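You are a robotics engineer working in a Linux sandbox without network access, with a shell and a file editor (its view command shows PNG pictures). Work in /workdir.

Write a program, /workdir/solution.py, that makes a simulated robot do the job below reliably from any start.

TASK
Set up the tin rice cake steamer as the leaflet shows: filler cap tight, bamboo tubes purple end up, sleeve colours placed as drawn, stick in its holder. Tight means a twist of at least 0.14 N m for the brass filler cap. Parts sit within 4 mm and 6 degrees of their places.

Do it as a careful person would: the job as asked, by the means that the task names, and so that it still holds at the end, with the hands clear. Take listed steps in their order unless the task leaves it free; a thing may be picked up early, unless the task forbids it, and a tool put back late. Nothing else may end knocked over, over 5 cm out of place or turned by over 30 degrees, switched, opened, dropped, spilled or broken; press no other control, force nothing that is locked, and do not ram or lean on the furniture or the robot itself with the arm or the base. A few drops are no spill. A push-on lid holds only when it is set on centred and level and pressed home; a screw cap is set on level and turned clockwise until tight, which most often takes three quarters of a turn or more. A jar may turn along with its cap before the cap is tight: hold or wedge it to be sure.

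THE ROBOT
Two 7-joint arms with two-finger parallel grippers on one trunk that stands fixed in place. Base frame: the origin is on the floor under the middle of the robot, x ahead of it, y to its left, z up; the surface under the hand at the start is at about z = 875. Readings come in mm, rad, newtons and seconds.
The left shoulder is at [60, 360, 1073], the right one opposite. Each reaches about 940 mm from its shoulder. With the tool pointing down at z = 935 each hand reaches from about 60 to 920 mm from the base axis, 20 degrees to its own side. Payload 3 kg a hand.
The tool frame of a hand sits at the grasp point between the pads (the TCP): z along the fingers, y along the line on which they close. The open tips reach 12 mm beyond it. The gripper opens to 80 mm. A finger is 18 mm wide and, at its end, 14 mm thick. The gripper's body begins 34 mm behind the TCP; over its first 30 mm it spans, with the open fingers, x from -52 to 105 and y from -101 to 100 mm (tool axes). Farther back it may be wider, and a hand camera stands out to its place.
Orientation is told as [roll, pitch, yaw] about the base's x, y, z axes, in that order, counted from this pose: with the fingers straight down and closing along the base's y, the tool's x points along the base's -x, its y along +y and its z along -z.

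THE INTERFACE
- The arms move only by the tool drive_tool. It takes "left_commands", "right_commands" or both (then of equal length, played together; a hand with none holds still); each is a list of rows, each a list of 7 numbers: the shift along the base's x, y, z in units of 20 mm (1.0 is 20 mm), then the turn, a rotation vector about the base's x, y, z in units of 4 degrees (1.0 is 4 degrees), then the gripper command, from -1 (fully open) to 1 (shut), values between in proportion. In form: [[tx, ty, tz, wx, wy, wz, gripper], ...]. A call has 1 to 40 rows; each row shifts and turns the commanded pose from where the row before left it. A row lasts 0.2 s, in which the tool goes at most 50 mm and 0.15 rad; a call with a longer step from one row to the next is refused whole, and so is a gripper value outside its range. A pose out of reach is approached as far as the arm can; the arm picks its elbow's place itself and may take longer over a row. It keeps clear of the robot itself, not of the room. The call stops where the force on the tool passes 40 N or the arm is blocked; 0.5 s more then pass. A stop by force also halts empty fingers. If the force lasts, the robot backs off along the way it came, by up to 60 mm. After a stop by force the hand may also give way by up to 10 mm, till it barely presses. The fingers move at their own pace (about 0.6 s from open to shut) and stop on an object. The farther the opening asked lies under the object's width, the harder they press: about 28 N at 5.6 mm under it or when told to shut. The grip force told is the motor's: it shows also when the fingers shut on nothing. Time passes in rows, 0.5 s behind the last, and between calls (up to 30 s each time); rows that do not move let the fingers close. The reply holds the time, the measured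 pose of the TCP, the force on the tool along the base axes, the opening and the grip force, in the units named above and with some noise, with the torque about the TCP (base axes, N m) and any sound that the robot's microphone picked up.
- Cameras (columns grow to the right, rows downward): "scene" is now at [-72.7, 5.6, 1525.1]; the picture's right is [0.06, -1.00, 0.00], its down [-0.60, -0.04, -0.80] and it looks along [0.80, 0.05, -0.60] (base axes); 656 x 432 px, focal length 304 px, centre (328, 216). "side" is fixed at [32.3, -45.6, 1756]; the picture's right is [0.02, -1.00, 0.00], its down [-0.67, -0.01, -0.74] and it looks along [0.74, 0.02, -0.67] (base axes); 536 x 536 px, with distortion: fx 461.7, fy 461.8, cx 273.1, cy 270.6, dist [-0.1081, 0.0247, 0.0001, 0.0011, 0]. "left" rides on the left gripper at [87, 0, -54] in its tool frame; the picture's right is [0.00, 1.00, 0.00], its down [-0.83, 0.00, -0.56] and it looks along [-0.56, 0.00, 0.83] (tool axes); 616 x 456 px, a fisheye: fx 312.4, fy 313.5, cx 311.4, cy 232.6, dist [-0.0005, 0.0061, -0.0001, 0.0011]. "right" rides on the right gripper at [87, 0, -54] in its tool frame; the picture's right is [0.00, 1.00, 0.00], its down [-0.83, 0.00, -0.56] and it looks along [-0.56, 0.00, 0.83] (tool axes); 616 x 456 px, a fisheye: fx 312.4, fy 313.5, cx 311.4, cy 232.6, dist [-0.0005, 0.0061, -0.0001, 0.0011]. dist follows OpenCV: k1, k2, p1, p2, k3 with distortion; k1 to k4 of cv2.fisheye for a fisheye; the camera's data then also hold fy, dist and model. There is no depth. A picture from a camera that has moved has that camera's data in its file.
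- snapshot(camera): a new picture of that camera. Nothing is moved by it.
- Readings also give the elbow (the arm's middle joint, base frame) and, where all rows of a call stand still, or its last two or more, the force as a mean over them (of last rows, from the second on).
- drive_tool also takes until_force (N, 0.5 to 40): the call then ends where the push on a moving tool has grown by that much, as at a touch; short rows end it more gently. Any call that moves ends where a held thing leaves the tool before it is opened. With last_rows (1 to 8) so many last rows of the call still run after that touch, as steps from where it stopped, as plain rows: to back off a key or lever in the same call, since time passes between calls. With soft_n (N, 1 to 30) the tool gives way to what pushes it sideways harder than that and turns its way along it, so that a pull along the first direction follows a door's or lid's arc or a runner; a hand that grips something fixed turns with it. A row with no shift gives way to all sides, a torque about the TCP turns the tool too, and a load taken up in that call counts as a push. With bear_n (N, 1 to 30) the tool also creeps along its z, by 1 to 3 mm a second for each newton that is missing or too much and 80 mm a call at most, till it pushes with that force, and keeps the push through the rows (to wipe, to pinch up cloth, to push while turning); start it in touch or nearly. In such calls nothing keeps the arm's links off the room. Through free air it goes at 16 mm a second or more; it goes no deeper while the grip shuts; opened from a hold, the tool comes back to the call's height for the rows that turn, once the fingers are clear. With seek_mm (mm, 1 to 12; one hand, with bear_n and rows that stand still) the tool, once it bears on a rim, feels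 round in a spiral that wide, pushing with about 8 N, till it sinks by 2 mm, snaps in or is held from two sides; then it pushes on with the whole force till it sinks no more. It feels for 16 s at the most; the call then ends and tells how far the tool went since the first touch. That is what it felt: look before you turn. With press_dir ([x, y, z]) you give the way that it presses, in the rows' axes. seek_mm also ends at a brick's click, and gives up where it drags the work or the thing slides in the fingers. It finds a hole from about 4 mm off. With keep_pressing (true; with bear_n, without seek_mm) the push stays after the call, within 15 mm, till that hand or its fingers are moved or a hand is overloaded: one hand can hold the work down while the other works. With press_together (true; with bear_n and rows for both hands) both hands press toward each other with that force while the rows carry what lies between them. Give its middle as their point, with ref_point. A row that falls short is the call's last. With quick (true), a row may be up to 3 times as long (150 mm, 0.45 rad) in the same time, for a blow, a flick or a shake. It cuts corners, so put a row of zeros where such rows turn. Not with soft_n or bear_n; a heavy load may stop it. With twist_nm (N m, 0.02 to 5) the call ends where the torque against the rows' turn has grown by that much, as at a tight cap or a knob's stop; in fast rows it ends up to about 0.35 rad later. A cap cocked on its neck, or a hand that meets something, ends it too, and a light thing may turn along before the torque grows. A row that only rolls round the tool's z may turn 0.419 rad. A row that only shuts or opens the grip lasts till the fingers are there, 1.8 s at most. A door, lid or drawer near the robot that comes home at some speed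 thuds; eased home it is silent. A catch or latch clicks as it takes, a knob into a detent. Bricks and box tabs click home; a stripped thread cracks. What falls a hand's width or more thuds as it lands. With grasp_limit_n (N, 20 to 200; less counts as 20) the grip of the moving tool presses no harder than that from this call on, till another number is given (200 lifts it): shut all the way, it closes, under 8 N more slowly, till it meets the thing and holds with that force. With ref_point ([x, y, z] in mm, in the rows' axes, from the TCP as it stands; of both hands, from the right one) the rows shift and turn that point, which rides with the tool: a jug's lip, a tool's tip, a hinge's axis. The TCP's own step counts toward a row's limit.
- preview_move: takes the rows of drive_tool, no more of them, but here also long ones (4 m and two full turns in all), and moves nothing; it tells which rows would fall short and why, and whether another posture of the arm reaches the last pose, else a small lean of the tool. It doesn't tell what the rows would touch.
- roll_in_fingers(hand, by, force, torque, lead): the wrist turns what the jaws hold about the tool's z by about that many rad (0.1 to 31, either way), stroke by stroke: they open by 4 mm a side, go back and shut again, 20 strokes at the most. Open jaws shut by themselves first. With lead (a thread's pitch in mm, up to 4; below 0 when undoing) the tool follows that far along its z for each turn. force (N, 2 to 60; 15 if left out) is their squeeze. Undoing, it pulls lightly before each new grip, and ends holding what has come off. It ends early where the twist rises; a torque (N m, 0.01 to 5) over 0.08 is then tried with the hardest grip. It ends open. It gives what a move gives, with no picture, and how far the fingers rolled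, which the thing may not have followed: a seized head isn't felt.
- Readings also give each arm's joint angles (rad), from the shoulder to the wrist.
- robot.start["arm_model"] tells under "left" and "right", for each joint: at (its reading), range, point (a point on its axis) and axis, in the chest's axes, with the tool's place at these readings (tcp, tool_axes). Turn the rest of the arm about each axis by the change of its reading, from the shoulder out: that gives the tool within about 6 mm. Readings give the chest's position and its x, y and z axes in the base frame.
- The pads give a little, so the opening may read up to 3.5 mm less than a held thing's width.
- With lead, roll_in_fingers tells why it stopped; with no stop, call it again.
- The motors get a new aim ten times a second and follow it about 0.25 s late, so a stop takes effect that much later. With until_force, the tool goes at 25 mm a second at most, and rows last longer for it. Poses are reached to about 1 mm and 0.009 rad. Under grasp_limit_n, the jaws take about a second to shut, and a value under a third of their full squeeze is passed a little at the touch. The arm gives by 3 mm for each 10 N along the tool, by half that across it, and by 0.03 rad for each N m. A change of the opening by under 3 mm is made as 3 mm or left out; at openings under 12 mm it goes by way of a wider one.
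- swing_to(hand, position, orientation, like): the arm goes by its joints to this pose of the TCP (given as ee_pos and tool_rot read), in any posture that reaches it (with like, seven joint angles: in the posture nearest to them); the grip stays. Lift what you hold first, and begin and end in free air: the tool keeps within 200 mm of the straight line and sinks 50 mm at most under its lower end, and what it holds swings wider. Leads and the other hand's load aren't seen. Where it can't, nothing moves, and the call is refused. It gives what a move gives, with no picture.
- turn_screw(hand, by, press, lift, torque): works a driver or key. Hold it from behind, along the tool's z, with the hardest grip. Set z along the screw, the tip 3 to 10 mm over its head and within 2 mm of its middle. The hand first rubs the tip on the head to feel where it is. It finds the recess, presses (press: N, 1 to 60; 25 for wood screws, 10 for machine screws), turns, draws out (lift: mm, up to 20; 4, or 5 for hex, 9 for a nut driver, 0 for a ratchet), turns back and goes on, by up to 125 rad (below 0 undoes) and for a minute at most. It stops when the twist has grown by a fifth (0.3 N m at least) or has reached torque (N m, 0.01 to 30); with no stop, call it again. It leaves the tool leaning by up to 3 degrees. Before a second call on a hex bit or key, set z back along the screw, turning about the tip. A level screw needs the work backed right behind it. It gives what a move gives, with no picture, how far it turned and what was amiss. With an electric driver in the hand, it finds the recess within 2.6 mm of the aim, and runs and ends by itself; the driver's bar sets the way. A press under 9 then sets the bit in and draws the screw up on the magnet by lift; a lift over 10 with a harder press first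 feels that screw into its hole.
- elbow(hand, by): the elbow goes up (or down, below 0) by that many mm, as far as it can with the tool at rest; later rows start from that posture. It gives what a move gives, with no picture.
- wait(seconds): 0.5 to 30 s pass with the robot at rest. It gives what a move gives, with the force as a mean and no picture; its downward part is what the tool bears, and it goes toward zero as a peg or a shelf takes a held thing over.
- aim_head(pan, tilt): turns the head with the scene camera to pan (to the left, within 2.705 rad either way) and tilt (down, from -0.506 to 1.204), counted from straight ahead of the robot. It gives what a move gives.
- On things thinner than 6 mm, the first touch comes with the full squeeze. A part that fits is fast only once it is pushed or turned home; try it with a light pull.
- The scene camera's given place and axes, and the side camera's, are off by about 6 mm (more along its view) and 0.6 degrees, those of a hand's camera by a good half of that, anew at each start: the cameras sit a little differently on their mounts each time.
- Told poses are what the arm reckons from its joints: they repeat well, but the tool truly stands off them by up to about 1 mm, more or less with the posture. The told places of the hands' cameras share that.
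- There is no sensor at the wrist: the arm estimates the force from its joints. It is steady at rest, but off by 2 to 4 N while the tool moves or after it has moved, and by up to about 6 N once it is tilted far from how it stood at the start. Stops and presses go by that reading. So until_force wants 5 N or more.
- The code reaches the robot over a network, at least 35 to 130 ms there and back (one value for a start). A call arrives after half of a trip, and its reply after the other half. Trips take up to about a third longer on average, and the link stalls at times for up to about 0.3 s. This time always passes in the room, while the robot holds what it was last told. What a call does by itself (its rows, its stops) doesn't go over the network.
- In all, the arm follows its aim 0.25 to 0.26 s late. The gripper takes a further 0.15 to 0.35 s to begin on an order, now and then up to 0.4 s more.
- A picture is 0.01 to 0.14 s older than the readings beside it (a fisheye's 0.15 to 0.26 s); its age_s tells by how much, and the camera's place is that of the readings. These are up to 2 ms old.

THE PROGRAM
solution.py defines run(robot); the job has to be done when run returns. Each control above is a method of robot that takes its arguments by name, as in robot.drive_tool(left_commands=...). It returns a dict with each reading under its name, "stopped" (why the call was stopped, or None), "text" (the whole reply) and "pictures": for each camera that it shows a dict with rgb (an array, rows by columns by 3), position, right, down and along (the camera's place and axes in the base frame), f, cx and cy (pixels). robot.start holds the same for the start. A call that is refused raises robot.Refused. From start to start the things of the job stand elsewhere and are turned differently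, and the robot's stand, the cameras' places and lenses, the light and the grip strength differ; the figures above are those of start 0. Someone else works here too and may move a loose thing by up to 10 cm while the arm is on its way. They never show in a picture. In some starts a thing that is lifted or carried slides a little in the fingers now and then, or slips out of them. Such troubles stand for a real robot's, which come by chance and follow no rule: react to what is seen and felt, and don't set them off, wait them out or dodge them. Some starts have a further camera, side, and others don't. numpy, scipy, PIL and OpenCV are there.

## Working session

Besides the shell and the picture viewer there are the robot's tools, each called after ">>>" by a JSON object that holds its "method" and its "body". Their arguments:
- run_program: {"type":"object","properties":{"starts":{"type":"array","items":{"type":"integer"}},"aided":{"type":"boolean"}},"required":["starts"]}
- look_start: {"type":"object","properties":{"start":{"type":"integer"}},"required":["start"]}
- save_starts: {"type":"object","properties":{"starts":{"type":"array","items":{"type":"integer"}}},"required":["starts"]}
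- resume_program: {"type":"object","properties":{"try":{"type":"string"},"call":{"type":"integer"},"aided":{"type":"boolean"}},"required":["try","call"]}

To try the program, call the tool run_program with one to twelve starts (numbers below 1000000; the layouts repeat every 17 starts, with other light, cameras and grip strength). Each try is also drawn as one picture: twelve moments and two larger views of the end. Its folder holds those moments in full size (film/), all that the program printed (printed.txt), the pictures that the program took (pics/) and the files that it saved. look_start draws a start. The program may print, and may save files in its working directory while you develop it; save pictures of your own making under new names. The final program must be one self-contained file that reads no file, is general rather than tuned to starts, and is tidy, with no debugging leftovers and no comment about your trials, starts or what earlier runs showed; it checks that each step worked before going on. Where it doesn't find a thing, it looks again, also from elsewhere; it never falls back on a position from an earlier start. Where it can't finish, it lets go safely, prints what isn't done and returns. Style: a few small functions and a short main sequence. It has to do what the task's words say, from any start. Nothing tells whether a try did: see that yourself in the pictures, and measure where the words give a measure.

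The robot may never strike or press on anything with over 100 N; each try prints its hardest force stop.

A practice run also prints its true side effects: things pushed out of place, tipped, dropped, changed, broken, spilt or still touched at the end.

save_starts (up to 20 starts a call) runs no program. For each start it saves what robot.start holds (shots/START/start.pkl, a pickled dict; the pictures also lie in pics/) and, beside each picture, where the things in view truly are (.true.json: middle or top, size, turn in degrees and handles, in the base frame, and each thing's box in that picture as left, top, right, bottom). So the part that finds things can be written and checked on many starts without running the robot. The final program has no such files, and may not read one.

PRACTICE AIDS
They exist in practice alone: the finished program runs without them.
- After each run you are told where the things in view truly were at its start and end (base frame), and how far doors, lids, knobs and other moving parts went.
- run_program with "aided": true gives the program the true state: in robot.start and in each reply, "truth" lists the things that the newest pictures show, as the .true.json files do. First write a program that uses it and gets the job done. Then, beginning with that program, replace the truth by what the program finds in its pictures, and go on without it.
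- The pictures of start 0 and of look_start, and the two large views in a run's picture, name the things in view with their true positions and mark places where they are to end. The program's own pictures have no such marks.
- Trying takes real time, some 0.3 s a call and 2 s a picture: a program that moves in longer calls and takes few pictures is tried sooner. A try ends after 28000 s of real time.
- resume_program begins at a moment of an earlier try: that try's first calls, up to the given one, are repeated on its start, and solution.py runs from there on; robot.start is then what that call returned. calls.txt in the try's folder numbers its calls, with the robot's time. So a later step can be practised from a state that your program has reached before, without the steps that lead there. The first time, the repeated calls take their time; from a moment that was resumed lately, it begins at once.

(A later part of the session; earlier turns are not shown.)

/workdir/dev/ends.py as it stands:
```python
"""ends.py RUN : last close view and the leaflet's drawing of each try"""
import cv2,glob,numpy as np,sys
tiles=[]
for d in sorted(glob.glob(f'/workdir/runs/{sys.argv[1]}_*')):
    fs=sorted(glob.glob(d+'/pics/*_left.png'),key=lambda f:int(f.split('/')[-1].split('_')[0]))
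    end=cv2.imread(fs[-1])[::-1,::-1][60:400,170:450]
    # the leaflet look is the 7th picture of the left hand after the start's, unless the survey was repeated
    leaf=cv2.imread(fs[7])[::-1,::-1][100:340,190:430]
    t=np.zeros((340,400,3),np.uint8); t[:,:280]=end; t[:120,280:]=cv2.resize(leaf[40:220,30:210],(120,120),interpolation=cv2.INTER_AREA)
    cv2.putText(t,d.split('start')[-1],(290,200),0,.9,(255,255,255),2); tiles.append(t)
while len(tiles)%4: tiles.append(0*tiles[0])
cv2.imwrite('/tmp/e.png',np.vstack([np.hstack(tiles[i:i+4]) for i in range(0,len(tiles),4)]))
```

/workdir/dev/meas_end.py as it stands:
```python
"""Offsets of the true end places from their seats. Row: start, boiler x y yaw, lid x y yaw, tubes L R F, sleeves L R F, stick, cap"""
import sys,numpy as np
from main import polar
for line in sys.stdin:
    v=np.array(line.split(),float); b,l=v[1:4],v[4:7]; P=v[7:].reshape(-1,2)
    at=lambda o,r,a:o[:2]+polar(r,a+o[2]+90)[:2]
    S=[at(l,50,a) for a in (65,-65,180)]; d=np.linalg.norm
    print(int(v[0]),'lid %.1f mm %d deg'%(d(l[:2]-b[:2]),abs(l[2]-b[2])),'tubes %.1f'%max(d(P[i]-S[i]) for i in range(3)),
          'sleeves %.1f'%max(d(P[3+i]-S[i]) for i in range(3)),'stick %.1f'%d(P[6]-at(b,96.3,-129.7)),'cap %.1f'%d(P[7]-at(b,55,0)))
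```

>>> {"method": "run_program", "body": {"starts": [149,150,151,152,153,154,155,156,157,158,159,160]}}

```text
start 149: the program ran to its end; ended at 980 s after 546 calls; force stops 0; side effects: none; picture: runs/065_start149/film.png
truly, at the start (base frame, mm): tin steamer boiler middle [659.0, 211.0, 935.0], turned -91.0 degrees; tin nozzle lid middle [681.0, -65.0, 898.0], turned -52.0 degrees; bamboo tube middle [744.0, -212.0, 956.0], turned -87.0 degrees; cloth grip sleeve middle [643.0, -254.0, 916.0], turned -87.0 degrees; bamboo tube middle [747.0, -268.0, 956.0], turned -87.0 degrees; cloth grip sleeve middle [646.0, -318.0, 916.0], turned -87.0 degrees; bamboo tube middle [750.0, -324.0, 956.0], turned -87.0 degrees; cloth grip sleeve middle [639.0, -190.0, 916.0], turned -87.0 degrees; push stick middle [751.0, -371.0, 969.0], turned -87.0 degrees; brass filler cap middle [652.0, -372.0, 897.0], turned -87.0 degrees; steamer parts tray middle [687.0, -182.0, 892.0], turned -87.0 degrees; ice block middle [861.0, 138.0, 896.0], turned -180.0 degrees
truly, at the end (base frame, mm): tin steamer boiler middle [721.0, 162.0, 935.0], turned -93.0 degrees; tin nozzle lid middle [721.0, 162.0, 990.0], turned -93.0 degrees; bamboo tube middle [745.0, 207.0, 1058.0], turned 11.0 degrees; cloth grip sleeve middle [672.0, 164.0, 1042.0], turned -74.0 degrees; bamboo tube middle [740.0, 115.0, 1058.0], turned 17.0 degrees; cloth grip sleeve middle [741.0, 115.0, 1042.0], turned 0.0 degrees; bamboo tube middle [671.0, 164.0, 1058.0], turned 14.0 degrees; cloth grip sleeve middle [744.0, 206.0, 1042.0], turned -75.0 degrees; push stick middle [656.0, 92.0, 986.0], turned -49.0 degrees; brass filler cap middle [776.0, 159.0, 1000.0], turned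 -140.0 degrees; steamer leaflet middle [690.0, 550.0, 1008.0], turned -90.0 degrees; steamer parts tray middle [687.0, -182.0, 892.0], turned -87.0 degrees
truly, parts that move: bowl cabinet left drawer slides from 0 (shut) to 328 (open) mm: 0 at the start, 0 to 0 on the way, 0 at the end; bowl cabinet right drawer slides from 0 (shut) to 328 (open) mm: 0 at the start, 0 to 0 on the way, 0 at the end; ice crusher lid turns from 0 (shut) to 110 (open) degrees: -0 at the start, -0 to -0 on the way, -0 at the end
put on the lid: the boiler is not where it was
put on the lid: the boiler has moved
The steamer is set up.

start 150: the program ran to its end; ended at 1025 s after 579 calls; force stops 0; side effects: none; picture: runs/065_start150/film.png
truly, at the start (base frame, mm): tin steamer boiler middle [761.0, 153.0, 935.0], turned -89.0 degrees; tin nozzle lid middle [732.0, -107.0, 898.0], turned -57.0 degrees; bamboo tube middle [781.0, -260.0, 956.0], turned -92.0 degrees; cloth grip sleeve middle [677.0, -292.0, 916.0], turned -92.0 degrees; bamboo tube middle [779.0, -316.0, 956.0], turned -92.0 degrees; cloth grip sleeve middle [675.0, -356.0, 916.0], turned -92.0 degrees; bamboo tube middle [777.0, -372.0, 956.0], turned -92.0 degrees; cloth grip sleeve middle [679.0, -229.0, 916.0], turned -92.0 degrees; push stick middle [773.0, -418.0, 969.0], turned -92.0 degrees; brass filler cap middle [676.0, -410.0, 897.0], turned -92.0 degrees
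truly, at the end (base frame, mm): tin steamer boiler middle [761.0, 153.0, 935.0], turned -90.0 degrees; tin nozzle lid middle [761.0, 153.0, 990.0], turned -91.0 degrees; bamboo tube middle [783.0, 198.0, 1058.0], turned 4.0 degrees; cloth grip sleeve middle [711.0, 154.0, 1042.0], turned -61.0 degrees; bamboo tube middle [781.0, 106.0, 1058.0], turned 8.0 degrees; cloth grip sleeve middle [782.0, 106.0, 1042.0], turned -75.0 degrees; bamboo tube middle [711.0, 155.0, 1058.0], turned 19.0 degrees; cloth grip sleeve middle [783.0, 197.0, 1042.0], turned -59.0 degrees; push stick middle [699.0, 79.0, 986.0], turned -53.0 degrees; brass filler cap middle [816.0, 153.0, 1000.0], turned -150.0 degrees; steamer leaflet middle [745.0, 521.0, 1008.0], turned -89.0 degrees; steamer parts tray middle [727.0, -225.0, 892.0], turned -92.0 degrees
truly, parts that move: bowl cabinet left drawer slides from 0 (shut) to 328 (open) mm: 0 at the start, 0 to 0 on the way, 0 at the end; bowl cabinet right drawer slides from 0 (shut) to 328 (open) mm: 0 at the start, 0 to 0 on the way, 0 at the end; ice crusher lid turns from 0 (shut) to 110 (open) degrees: -0 at the start, -0 to -0 on the way, -0 at the end
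put on the cap: it slipped out of the fingers
put in the right tube: it slipped out of the fingers
The steamer is set up.

start 151: the program ran to its end; ended at 927 s after 489 calls; force stops 0; side effects: none; picture: runs/065_start151/film.png
truly, at the start (base frame, mm): tin steamer boiler middle [667.0, 196.0, 935.0], turned -94.0 degrees; tin nozzle lid middle [696.0, -56.0, 898.0], turned -54.0 degrees; bamboo tube middle [754.0, -205.0, 956.0], turned -89.0 degrees; cloth grip sleeve middle [652.0, -244.0, 916.0], turned -89.0 degrees; bamboo tube middle [756.0, -261.0, 956.0], turned -89.0 degrees; cloth grip sleeve middle [654.0, -308.0, 916.0], turned -89.0 degrees; bamboo tube middle [757.0, -317.0, 956.0], turned -89.0 degrees; cloth grip sleeve middle [651.0, -180.0, 916.0], turned -89.0 degrees; push stick middle [756.0, -364.0, 969.0], turned -89.0 degrees; brass filler cap middle [658.0, -362.0, 897.0], turned -89.0 degrees; steamer parts tray middle [699.0, -174.0, 892.0], turned -89.0 degrees; ice block middle [861.0, 138.0, 896.0], turned -180.0 degrees; ice block middle [885.0, 90.0, 896.0], turned -180.0 degrees; drinking glass middle [860.0, -235.0, 918.0], turned -180.0 degrees; ice tub middle [885.0, 115.0, 890.0], turned -180.0 degrees; ice block middle [909.0, 138.0, 896.0], turned -180.0 degrees
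truly, at the end (base frame, mm): tin steamer boiler middle [668.0, 195.0, 935.0], turned -95.0 degrees; tin nozzle lid middle [668.0, 196.0, 990.0], turned -96.0 degrees; bamboo tube middle [693.0, 239.0, 1058.0], turned 9.0 degrees; cloth grip sleeve middle [618.0, 201.0, 1042.0], turned -56.0 degrees; bamboo tube middle [684.0, 149.0, 1058.0], turned 15.0 degrees; cloth grip sleeve middle [684.0, 149.0, 1042.0], turned -3.0 degrees; bamboo tube middle [617.0, 201.0, 1058.0], turned 13.0 degrees; cloth grip sleeve middle [693.0, 240.0, 1042.0], turned -65.0 degrees; push stick middle [602.0, 129.0, 987.0], turned -46.0 degrees; brass filler cap middle [723.0, 190.0, 1000.0], turned 178.0 degrees; steamer leaflet middle [689.0, 568.0, 1008.0], turned -88.0 degrees; steamer parts tray middle [699.0, -174.0, 892.0], turned -89.0 degrees
truly, parts that move: bowl cabinet left drawer slides from 0 (shut) to 328 (open) mm: 0 at the start, 0 to 0 on the way, 0 at the end; bowl cabinet right drawer slides from 0 (shut) to 328 (open) mm: 0 at the start, 0 to 0 on the way, 0 at the end; ice crusher lid turns from 0 (shut) to 110 (open) degrees: -0 at the start, -0 to -0 on the way, -0 at the end
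The steamer is set up.

start 152: the program ran to its end; ended at 915 s after 498 calls; force stops 0; side effects: none; picture: runs/065_start152/film.png
truly, at the start (base frame, mm): tin steamer boiler middle [703.0, 236.0, 935.0], turned -87.0 degrees; tin nozzle lid middle [690.0, -12.0, 898.0], turned -55.0 degrees; bamboo tube middle [745.0, -163.0, 956.0], turned -90.0 degrees; cloth grip sleeve middle [642.0, -199.0, 916.0], turned -90.0 degrees; bamboo tube middle [745.0, -219.0, 956.0], turned -90.0 degrees; cloth grip sleeve middle [642.0, -263.0, 916.0], turned -90.0 degrees; bamboo tube middle [745.0, -275.0, 956.0], turned -90.0 degrees; cloth grip sleeve middle [642.0, -135.0, 916.0], turned -90.0 degrees; push stick middle [743.0, -321.0, 969.0], turned -90.0 degrees; brass filler cap middle [645.0, -317.0, 897.0], turned -90.0 degrees; ice block middle [861.0, 188.0, 896.0], turned -180.0 degrees; ice block middle [885.0, 140.0, 896.0], turned -180.0 degrees; ice tub middle [885.0, 165.0, 890.0], turned -180.0 degrees; steamer parts tray middle [690.0, -130.0, 892.0], turned -90.0 degrees; melamine bowl middle [885.0, 325.0, 903.0], turned -180.0 degrees; ice block middle [909.0, 188.0, 896.0], turned -180.0 degrees
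truly, at the end (base frame, mm): tin steamer boiler middle [704.0, 234.0, 935.0], turned -90.0 degrees; tin nozzle lid middle [704.0, 234.0, 990.0], turned -90.0 degrees; bamboo tube middle [725.0, 279.0, 1058.0], turned 38.0 degrees; cloth grip sleeve middle [654.0, 234.0, 1042.0], turned -67.0 degrees; bamboo tube middle [725.0, 189.0, 1058.0], turned 25.0 degrees; cloth grip sleeve middle [725.0, 188.0, 1042.0], turned -77.0 degrees; bamboo tube middle [654.0, 233.0, 1058.0], turned 22.0 degrees; cloth grip sleeve middle [726.0, 279.0, 1042.0], turned -57.0 degrees; push stick middle [643.0, 160.0, 986.0], turned -52.0 degrees; brass filler cap middle [759.0, 234.0, 1000.0], turned 175.0 degrees; steamer leaflet middle [691.0, 600.0, 1008.0], turned -92.0 degrees; steamer parts tray middle [690.0, -130.0, 892.0], turned -90.0 degrees
truly, parts that move: bowl cabinet left drawer slides from 0 (shut) to 328 (open) mm: 0 at the start, 0 to 0 on the way, 0 at the end; ice crusher lid turns from 0 (shut) to 110 (open) degrees: -0 at the start, -0 to -0 on the way, -0 at the end; bowl cabinet right drawer slides from 0 (shut) to 328 (open) mm: 0 at the start, 0 to 0 on the way, 0 at the end
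The steamer is set up.

start 153: the program ran to its end; ended at 964 s after 517 calls; force stops 0; side effects: none; picture: runs/065_start153/film.png
truly, at the start (base frame, mm): tin steamer boiler middle [735.0, 253.0, 935.0], turned -95.0 degrees; tin nozzle lid middle [743.0, -6.0, 898.0], turned -53.0 degrees; bamboo tube middle [803.0, -155.0, 956.0], turned -88.0 degrees; cloth grip sleeve middle [701.0, -194.0, 916.0], turned -88.0 degrees; bamboo tube middle [805.0, -211.0, 956.0], turned -88.0 degrees; cloth grip sleeve middle [703.0, -258.0, 916.0], turned -88.0 degrees; bamboo tube middle [807.0, -267.0, 956.0], turned -88.0 degrees; cloth grip sleeve middle [699.0, -130.0, 916.0], turned -88.0 degrees; push stick middle [807.0, -313.0, 969.0], turned -88.0 degrees; brass filler cap middle [708.0, -312.0, 897.0], turned -88.0 degrees; steamer parts tray middle [747.0, -124.0, 892.0], turned -88.0 degrees
truly, at the end (base frame, mm): tin steamer boiler middle [734.0, 252.0, 935.0], turned -97.0 degrees; tin nozzle lid middle [733.0, 251.0, 990.0], turned -96.0 degrees; bamboo tube middle [759.0, 294.0, 1058.0], turned 9.0 degrees; cloth grip sleeve middle [683.0, 256.0, 1042.0], turned -48.0 degrees; bamboo tube middle [750.0, 204.0, 1058.0], turned 9.0 degrees; cloth grip sleeve middle [750.0, 205.0, 1042.0], turned -62.0 degrees; bamboo tube middle [684.0, 257.0, 1058.0], turned 22.0 degrees; cloth grip sleeve middle [758.0, 294.0, 1042.0], turned -47.0 degrees; push stick middle [665.0, 186.0, 986.0], turned -50.0 degrees; brass filler cap middle [789.0, 246.0, 1000.0], turned -176.0 degrees; steamer leaflet middle [733.0, 616.0, 1008.0], turned -90.0 degrees
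truly, parts that move: bowl cabinet left drawer slides from 0 (shut) to 328 (open) mm: 0 at the start, 0 to 0 on the way, 0 at the end; baking cabinet right drawer slides from 0 (shut) to 328 (open) mm: 0 at the start, 0 to 0 on the way, 0 at the end; bowl cabinet right drawer slides from 0 (shut) to 328 (open) mm: 0 at the start, 0 to 0 on the way, 0 at the end; ice crusher lid turns from 0 (shut) to 110 (open) degrees: -0 at the start, -0 to -0 on the way, -0 at the end
put in the right tube: it slipped out of the fingers
The steamer is set up.

start 154: the program ran to its end; ended at 931 s after 488 calls; force stops 0; side effects: none; picture: runs/065_start154/film.png
truly, at the start (base frame, mm): tin steamer boiler middle [737.0, 242.0, 935.0], turned -86.0 degrees; tin nozzle lid middle [742.0, -6.0, 898.0], turned -54.0 degrees; bamboo tube middle [801.0, -156.0, 956.0], turned -89.0 degrees; cloth grip sleeve middle [698.0, -195.0, 916.0], turned -89.0 degrees; bamboo tube middle [802.0, -212.0, 956.0], turned -89.0 degrees; cloth grip sleeve middle [700.0, -259.0, 916.0], turned -89.0 degrees; bamboo tube middle [803.0, -268.0, 956.0], turned -89.0 degrees; cloth grip sleeve middle [697.0, -131.0, 916.0], turned -89.0 degrees; push stick middle [802.0, -314.0, 969.0], turned -89.0 degrees; brass filler cap middle [704.0, -312.0, 897.0], turned -89.0 degrees; ice block middle [911.0, 188.0, 896.0], turned -180.0 degrees
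truly, at the end (base frame, mm): tin steamer boiler middle [737.0, 242.0, 935.0], turned -87.0 degrees; tin nozzle lid middle [736.0, 242.0, 990.0], turned -87.0 degrees; bamboo tube middle [754.0, 288.0, 1058.0], turned 7.0 degrees; cloth grip sleeve middle [686.0, 240.0, 1042.0], turned -67.0 degrees; bamboo tube middle [759.0, 198.0, 1058.0], turned 24.0 degrees; cloth grip sleeve middle [760.0, 198.0, 1042.0], turned -83.0 degrees; bamboo tube middle [686.0, 239.0, 1058.0], turned 21.0 degrees; cloth grip sleeve middle [754.0, 289.0, 1042.0], turned -27.0 degrees; push stick middle [679.0, 166.0, 986.0], turned -52.0 degrees; brass filler cap middle [792.0, 245.0, 1000.0], turned -155.0 degrees; steamer leaflet middle [727.0, 605.0, 1008.0], turned -91.0 degrees
truly, parts that move: bowl cabinet left drawer slides from 0 (shut) to 328 (open) mm: 0 at the start, 0 to 0 on the way, 0 at the end; baking cabinet right drawer slides from 0 (shut) to 328 (open) mm: 0 at the start, 0 to 0 on the way, 0 at the end; bowl cabinet right drawer slides from 0 (shut) to 328 (open) mm: 0 at the start, 0 to 0 on the way, 0 at the end; ice crusher lid turns from 0 (shut) to 110 (open) degrees: -0 at the start, -0 to -0 on the way, -0 at the end
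The steamer is set up.

start 155: the program ran to its end; ended at 928 s after 507 calls; force stops 0; side effects: none; picture: runs/065_start155/film.png
truly, at the start (base frame, mm): tin steamer boiler middle [662.0, 239.0, 935.0], turned -90.0 degrees; tin nozzle lid middle [688.0, -7.0, 898.0], turned -53.0 degrees; bamboo tube middle [748.0, -157.0, 956.0], turned -88.0 degrees; cloth grip sleeve middle [647.0, -196.0, 916.0], turned -88.0 degrees; bamboo tube middle [750.0, -213.0, 956.0], turned -88.0 degrees; cloth grip sleeve middle [649.0, -260.0, 916.0], turned -88.0 degrees; bamboo tube middle [752.0, -269.0, 956.0], turned -88.0 degrees; cloth grip sleeve middle [644.0, -132.0, 916.0], turned -88.0 degrees; push stick middle [752.0, -315.0, 969.0], turned -88.0 degrees; brass filler cap middle [653.0, -314.0, 897.0], turned -88.0 degrees; ice block middle [861.0, 188.0, 896.0], turned -180.0 degrees; ice block middle [885.0, 140.0, 896.0], turned -180.0 degrees; steamer parts tray middle [692.0, -125.0, 892.0], turned -88.0 degrees
truly, at the end (base frame, mm): tin steamer boiler middle [662.0, 237.0, 935.0], turned -91.0 degrees; tin nozzle lid middle [661.0, 237.0, 990.0], turned -90.0 degrees; bamboo tube middle [682.0, 282.0, 1058.0], turned 9.0 degrees; cloth grip sleeve middle [611.0, 236.0, 1042.0], turned -45.0 degrees; bamboo tube middle [682.0, 191.0, 1058.0], turned 26.0 degrees; cloth grip sleeve middle [682.0, 191.0, 1042.0], turned -60.0 degrees; bamboo tube middle [611.0, 236.0, 1058.0], turned 23.0 degrees; cloth grip sleeve middle [683.0, 282.0, 1042.0], turned -37.0 degrees; push stick middle [599.0, 164.0, 986.0], turned -48.0 degrees; brass filler cap middle [717.0, 236.0, 1000.0], turned -172.0 degrees; steamer leaflet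 middle [682.0, 610.0, 1008.0], turned -93.0 degrees; steamer parts tray middle [692.0, -125.0, 892.0], turned -88.0 degrees
truly, parts that move: bowl cabinet left drawer slides from 0 (shut) to 328 (open) mm: 0 at the start, 0 to 0 on the way, 0 at the end; baking cabinet right drawer slides from 0 (shut) to 328 (open) mm: 0 at the start, 0 to 0 on the way, 0 at the end; bowl cabinet right drawer slides from 0 (shut) to 328 (open) mm: 0 at the start, 0 to 0 on the way, 0 at the end; ice crusher lid turns from 0 (shut) to 110 (open) degrees: -0 at the start, -0 to -0 on the way, -0 at the end
The steamer is set up.

start 156: the program ran to its end; ended at 970 s after 526 calls; force stops 0; side effects: none; picture: runs/065_start156/film.png
truly, at the start (base frame, mm): tin steamer boiler middle [738.0, 192.0, 935.0], turned -85.0 degrees; tin nozzle lid middle [740.0, -62.0, 898.0], turned -55.0 degrees; bamboo tube middle [795.0, -213.0, 956.0], turned -90.0 degrees; cloth grip sleeve middle [692.0, -249.0, 916.0], turned -90.0 degrees; bamboo tube middle [795.0, -269.0, 956.0], turned -90.0 degrees; cloth grip sleeve middle [692.0, -313.0, 916.0], turned -90.0 degrees; bamboo tube middle [795.0, -325.0, 956.0], turned -90.0 degrees; cloth grip sleeve middle [692.0, -185.0, 916.0], turned -90.0 degrees; push stick middle [793.0, -371.0, 969.0], turned -90.0 degrees; brass filler cap middle [695.0, -367.0, 897.0], turned -90.0 degrees
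truly, at the end (base frame, mm): tin steamer boiler middle [738.0, 190.0, 935.0], turned -86.0 degrees; tin nozzle lid middle [737.0, 189.0, 990.0], turned -86.0 degrees; bamboo tube middle [755.0, 235.0, 1058.0], turned 5.0 degrees; cloth grip sleeve middle [688.0, 185.0, 1042.0], turned -46.0 degrees; bamboo tube middle [761.0, 145.0, 1058.0], turned 24.0 degrees; cloth grip sleeve middle [761.0, 145.0, 1042.0], turned -146.0 degrees; bamboo tube middle [688.0, 185.0, 1058.0], turned 19.0 degrees; cloth grip sleeve middle [755.0, 236.0, 1042.0], turned -67.0 degrees; push stick middle [681.0, 112.0, 986.0], turned -52.0 degrees; brass filler cap middle [793.0, 194.0, 1000.0], turned 174.0 degrees; steamer leaflet middle [744.0, 567.0, 1008.0], turned -92.0 degrees; steamer parts tray middle [740.0, -180.0, 892.0], turned -90.0 degrees
truly, parts that move: bowl cabinet left drawer slides from 0 (shut) to 328 (open) mm: 0 at the start, 0 to 0 on the way, 0 at the end; ice crusher lid turns from 0 (shut) to 110 (open) degrees: -0 at the start, -0 to -0 on the way, -0 at the end; bowl cabinet right drawer slides from 0 (shut) to 328 (open) mm: 0 at the start, 0 to 0 on the way, 0 at the end
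put in the red sleeve: it slipped out of the fingers
The steamer is set up.

start 157: the program ran to its end; ended at 896 s after 486 calls; force stops 0; side effects: none; picture: runs/065_start157/film.png
truly, at the start (base frame, mm): tin steamer boiler middle [670.0, 188.0, 935.0], turned -83.0 degrees; tin nozzle lid middle [688.0, -63.0, 898.0], turned -58.0 degrees; bamboo tube middle [736.0, -216.0, 956.0], turned -93.0 degrees; cloth grip sleeve middle [631.0, -247.0, 916.0], turned -93.0 degrees; bamboo tube middle [733.0, -272.0, 956.0], turned -93.0 degrees; cloth grip sleeve middle [628.0, -311.0, 916.0], turned -93.0 degrees; bamboo tube middle [730.0, -328.0, 956.0], turned -93.0 degrees; cloth grip sleeve middle [634.0, -183.0, 916.0], turned -93.0 degrees; push stick middle [726.0, -374.0, 969.0], turned -93.0 degrees; brass filler cap middle [628.0, -365.0, 897.0], turned -93.0 degrees; steamer parts tray middle [682.0, -181.0, 892.0], turned -93.0 degrees; drinking glass middle [860.0, -235.0, 918.0], turned -180.0 degrees
truly, at the end (base frame, mm): tin steamer boiler middle [671.0, 187.0, 935.0], turned -85.0 degrees; tin nozzle lid middle [672.0, 187.0, 990.0], turned -86.0 degrees; bamboo tube middle [690.0, 234.0, 1058.0], turned 6.0 degrees; cloth grip sleeve middle [623.0, 183.0, 1042.0], turned -51.0 degrees; bamboo tube middle [697.0, 144.0, 1058.0], turned -27.0 degrees; cloth grip sleeve middle [697.0, 144.0, 1042.0], turned -45.0 degrees; bamboo tube middle [623.0, 183.0, 1058.0], turned 18.0 degrees; cloth grip sleeve middle [690.0, 234.0, 1042.0], turned -30.0 degrees; push stick middle [617.0, 110.0, 987.0], turned -51.0 degrees; brass filler cap middle [726.0, 192.0, 1000.0], turned -167.0 degrees; steamer leaflet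 middle [678.0, 578.0, 1008.0], turned -87.0 degrees; steamer parts tray middle [682.0, -181.0, 892.0], turned -93.0 degrees
truly, parts that move: bowl cabinet left drawer slides from 0 (shut) to 328 (open) mm: 0 at the start, 0 to 0 on the way, 0 at the end; bowl cabinet right drawer slides from 0 (shut) to 328 (open) mm: 0 at the start, 0 to 0 on the way, 0 at the end
The steamer is set up.

start 158: the program ran to its end; ended at 1015 s after 550 calls; force stops 0; side effects: none; picture: runs/065_start158/film.png
truly, at the start (base frame, mm): tin steamer boiler middle [696.0, 241.0, 935.0], turned -87.0 degrees; tin nozzle lid middle [698.0, -4.0, 898.0], turned -59.0 degrees; bamboo tube middle [741.0, -159.0, 956.0], turned -94.0 degrees; cloth grip sleeve middle [635.0, -187.0, 916.0], turned -94.0 degrees; bamboo tube middle [737.0, -215.0, 956.0], turned -94.0 degrees; cloth grip sleeve middle [630.0, -251.0, 916.0], turned -94.0 degrees; bamboo tube middle [732.0, -271.0, 956.0], turned -94.0 degrees; cloth grip sleeve middle [640.0, -123.0, 916.0], turned -94.0 degrees; push stick middle [727.0, -317.0, 969.0], turned -94.0 degrees; brass filler cap middle [629.0, -305.0, 897.0], turned -94.0 degrees
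truly, at the end (base frame, mm): tin steamer boiler middle [696.0, 240.0, 935.0], turned -88.0 degrees; tin nozzle lid middle [695.0, 240.0, 990.0], turned -88.0 degrees; bamboo tube middle [714.0, 286.0, 1058.0], turned 13.0 degrees; cloth grip sleeve middle [645.0, 239.0, 1042.0], turned -41.0 degrees; bamboo tube middle [717.0, 196.0, 1058.0], turned 30.0 degrees; cloth grip sleeve middle [718.0, 196.0, 1042.0], turned 21.0 degrees; bamboo tube middle [644.0, 238.0, 1058.0], turned 26.0 degrees; cloth grip sleeve middle [714.0, 285.0, 1042.0], turned -22.0 degrees; push stick middle [637.0, 164.0, 986.0], turned -57.0 degrees; brass filler cap middle [751.0, 242.0, 1000.0], turned -170.0 degrees; steamer leaflet middle [683.0, 603.0, 1008.0], turned -87.0 degrees; steamer parts tray middle [689.0, -122.0, 892.0], turned -94.0 degrees
truly, parts that move: bowl cabinet left drawer slides from 0 (shut) to 328 (open) mm: 0 at the start, 0 to 0 on the way, 0 at the end; mould plunger slides from 0 (shut) to 12 (open) mm: -0 at the start, -0 to -0 on the way, -0 at the end; ice crusher lid turns from 0 (shut) to 110 (open) degrees: -0 at the start, -0 to -0 on the way, -0 at the end; bowl cabinet right drawer slides from 0 (shut) to 328 (open) mm: 0 at the start, 0 to 0 on the way, 0 at the end
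put in the blue sleeve: it has slid too far in the fingers
put in the blue sleeve: it slipped out of the fingers
The steamer is set up.

start 159: the program ran to its end; ended at 932 s after 512 calls; force stops 0; side effects: none; picture: runs/065_start159/film.png
truly, at the start (base frame, mm): tin steamer boiler middle [657.0, 251.0, 935.0], turned -91.0 degrees; tin nozzle lid middle [698.0, -4.0, 898.0], turned -59.0 degrees; bamboo tube middle [743.0, -159.0, 956.0], turned -94.0 degrees; cloth grip sleeve middle [637.0, -188.0, 916.0], turned -94.0 degrees; bamboo tube middle [739.0, -215.0, 956.0], turned -94.0 degrees; cloth grip sleeve middle [633.0, -252.0, 916.0], turned -94.0 degrees; bamboo tube middle [735.0, -271.0, 956.0], turned -94.0 degrees; cloth grip sleeve middle [642.0, -124.0, 916.0], turned -94.0 degrees; push stick middle [730.0, -317.0, 969.0], turned -94.0 degrees; brass filler cap middle [632.0, -306.0, 897.0], turned -94.0 degrees; steamer parts tray middle [690.0, -122.0, 892.0], turned -94.0 degrees; drinking glass middle [860.0, -185.0, 918.0], turned -180.0 degrees
truly, at the end (base frame, mm): tin steamer boiler middle [658.0, 250.0, 935.0], turned -93.0 degrees; tin nozzle lid middle [657.0, 251.0, 990.0], turned -92.0 degrees; bamboo tube middle [679.0, 295.0, 1058.0], turned 14.0 degrees; cloth grip sleeve middle [607.0, 252.0, 1042.0], turned -60.0 degrees; bamboo tube middle [676.0, 205.0, 1058.0], turned 10.0 degrees; cloth grip sleeve middle [676.0, 205.0, 1042.0], turned -9.0 degrees; bamboo tube middle [607.0, 253.0, 1058.0], turned 18.0 degrees; cloth grip sleeve middle [680.0, 295.0, 1042.0], turned -52.0 degrees; push stick middle [593.0, 180.0, 986.0], turned -53.0 degrees; brass filler cap middle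 [713.0, 248.0, 1000.0], turned 171.0 degrees; steamer leaflet middle [674.0, 617.0, 1008.0], turned -92.0 degrees; steamer parts tray middle [690.0, -122.0, 892.0], turned -94.0 degrees
truly, parts that move: bowl cabinet left drawer slides from 0 (shut) to 328 (open) mm: 0 at the start, 0 to 0 on the way, 0 at the end; baking cabinet right drawer slides from 0 (shut) to 328 (open) mm: 0 at the start, 0 to 0 on the way, 0 at the end; bowl cabinet right drawer slides from 0 (shut) to 328 (open) mm: 0 at the start, 0 to 0 on the way, 0 at the end
The steamer is set up.

start 160: the program ran to its end; ended at 889 s after 488 calls; force stops 0; side effects: none; picture: runs/065_start160/film.png
truly, at the start (base frame, mm): tin steamer boiler middle [686.0, 253.0, 935.0], turned -96.0 degrees; tin nozzle lid middle [683.0, -9.0, 898.0], turned -57.0 degrees; bamboo tube middle [733.0, -161.0, 956.0], turned -92.0 degrees; cloth grip sleeve middle [629.0, -194.0, 916.0], turned -92.0 degrees; bamboo tube middle [732.0, -217.0, 956.0], turned -92.0 degrees; cloth grip sleeve middle [627.0, -258.0, 916.0], turned -92.0 degrees; bamboo tube middle [730.0, -273.0, 956.0], turned -92.0 degrees; cloth grip sleeve middle [631.0, -130.0, 916.0], turned -92.0 degrees; push stick middle [727.0, -319.0, 969.0], turned -92.0 degrees; brass filler cap middle [629.0, -312.0, 897.0], turned -92.0 degrees; ice block middle [861.0, 188.0, 896.0], turned -180.0 degrees; ice block middle [885.0, 140.0, 896.0], turned -180.0 degrees; ice tub middle [885.0, 165.0, 890.0], turned -180.0 degrees; ice block middle [909.0, 188.0, 896.0], turned -180.0 degrees; steamer parts tray middle [679.0, -126.0, 892.0], turned -92.0 degrees
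truly, at the end (base frame, mm): tin steamer boiler middle [687.0, 250.0, 935.0], turned -97.0 degrees; tin nozzle lid middle [686.0, 251.0, 990.0], turned -98.0 degrees; bamboo tube middle [713.0, 293.0, 1058.0], turned 18.0 degrees; cloth grip sleeve middle [637.0, 257.0, 1042.0], turned -56.0 degrees; bamboo tube middle [701.0, 204.0, 1058.0], turned 14.0 degrees; cloth grip sleeve middle [702.0, 204.0, 1042.0], turned -12.0 degrees; bamboo tube middle [637.0, 257.0, 1058.0], turned 32.0 degrees; cloth grip sleeve middle [712.0, 293.0, 1042.0], turned -60.0 degrees; push stick middle [618.0, 186.0, 987.0], turned -51.0 degrees; brass filler cap middle [741.0, 244.0, 1000.0], turned 164.0 degrees; steamer leaflet middle [676.0, 608.0, 1008.0], turned -87.0 degrees; steamer parts tray middle [679.0, -126.0, 892.0], turned -92.0 degrees
truly, parts that move: bowl cabinet left drawer slides from 0 (shut) to 328 (open) mm: 0 at the start, 0 to 0 on the way, 0 at the end; bowl cabinet right drawer slides from 0 (shut) to 328 (open) mm: 0 at the start, 0 to 0 on the way, 0 at the end; ice crusher lid turns from 0 (shut) to 110 (open) degrees: -0 at the start, -0 to -0 on the way, -0 at the end
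The steamer is set up.
```

```bash
cd /workdir; cmp solution.py runs/065_start160/solution.py && cmp solution.py runs/064_start137/solution.py && echo same; dev/py dev/ends.py 065; dev/py dev/meas_end.py <<'E'
149 721 162 -93 721 162 -93 745 207 740 115 671 164 744 206 741 115 672 164 656 92 776 159
150 761 153 -90 761 153 -91 783 198 781 106 711 155 783 197 782 106 711 154 699 79 816 153
151 668 195 -95 668 196 -96 693 239 684 149 617 201 693 240 684 149 618 201 602 129 723 190
152 704 234 -90 704 234 -90 725 279 725 189 654 233 726 279 725 188 654 234 643 160 759 234
153 734 252 -97 733 251 -96 759 294 750 204 684 257 758 294 750 205 683 256 665 186 789 246
154 737 242 -87 736 242 -87 754 288 759 198 686 239 754 289 760 198 686 240 679 166 792 245
155 662 237 -91 661 237 -90 682 282 682 191 611 236 683 282 682 191 611 236 599 164 717 236
156 738 190 -86 737 189 -86 755 235 761 145 688 185 755 236 761 145 688 185 681 112 793 194
157 671 187 -85 672 187 -86 690 234 697 144 623 183 690 234 697 144 623 183 617 110 726 192
158 696 240 -88 695 240 -88 714 286 717 196 644 238 714 285 718 196 645 239 637 164 751 242
159 658 250 -93 657 251 -92 679 295 676 205 607 253 680 295 676 205 607 252 593 180 713 248
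160 687 250 -97 686 251 -98 713 293 701 204 637 257 712 293 702 204 637 257 618 186 741 244
E
echo slips $(cat runs/06[45]_*/printed.txt | grep -c 'slipped out') slides $(cat runs/06[45]_*/printed.txt | grep -c 'slid too far'); grep -l 'boiler has moved' runs/06[45]_*/printed.txt
```

```text
same
149 lid 0.0 mm 0 deg tubes 1.0 sleeves 1.4 stick 0.8 cap 0.1
150 lid 0.0 mm 1 deg tubes 1.4 sleeves 1.5 stick 0.5 cap 0.0
151 lid 1.0 mm 1 deg tubes 1.3 sleeves 1.4 stick 3.0 cap 0.3
152 lid 0.0 mm 0 deg tubes 1.0 sleeves 0.9 stick 0.5 cap 0.0
153 lid 1.4 mm 1 deg tubes 1.1 sleeves 1.5 stick 1.1 cap 0.8
154 lid 1.0 mm 0 deg tubes 0.8 sleeves 1.0 stick 1.3 cap 0.1
155 lid 1.0 mm 1 deg tubes 1.0 sleeves 1.0 stick 0.2 cap 0.0
156 lid 1.4 mm 0 deg tubes 1.0 sleeves 1.0 stick 0.8 cap 0.2
157 lid 1.0 mm 1 deg tubes 1.1 sleeves 1.1 stick 2.3 cap 0.3
158 lid 1.0 mm 0 deg tubes 1.1 sleeves 1.2 stick 0.2 cap 0.1
159 lid 1.4 mm 1 deg tubes 0.9 sleeves 0.7 stick 0.8 cap 0.9
160 lid 1.4 mm 1 deg tubes 1.1 sleeves 1.6 stick 2.3 cap 0.9
slips 6 slides 5
runs/064_start137/printed.txt
runs/065_start149/printed.txt
```

View /tmp/e.png

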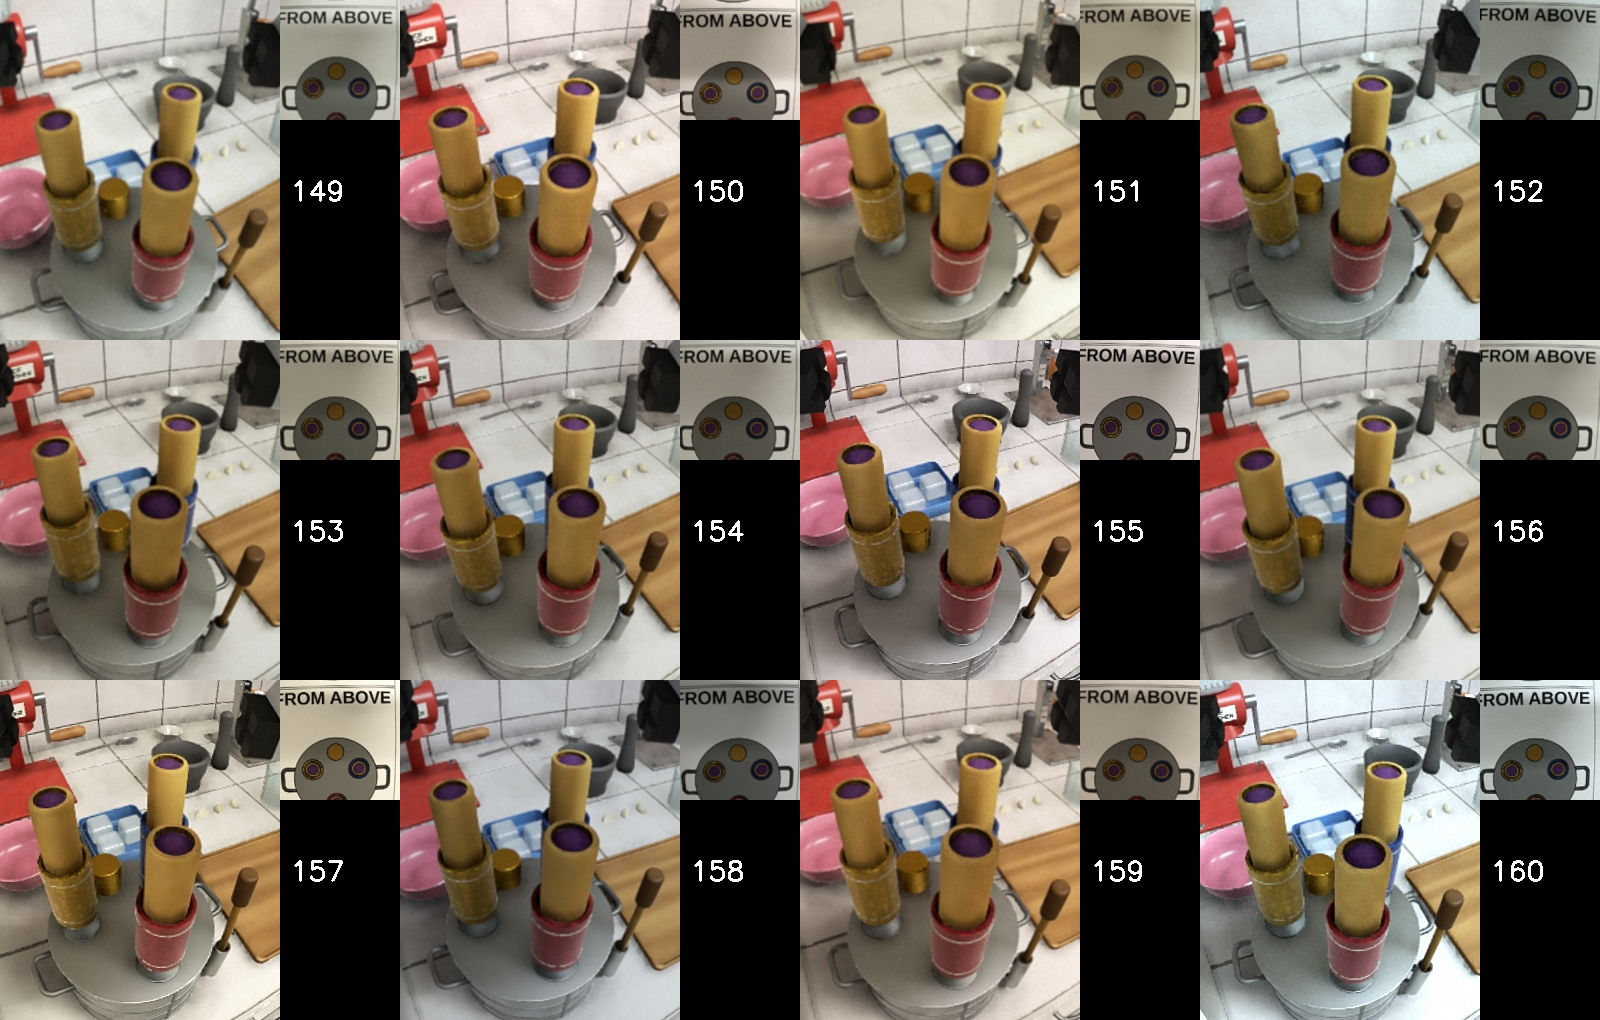

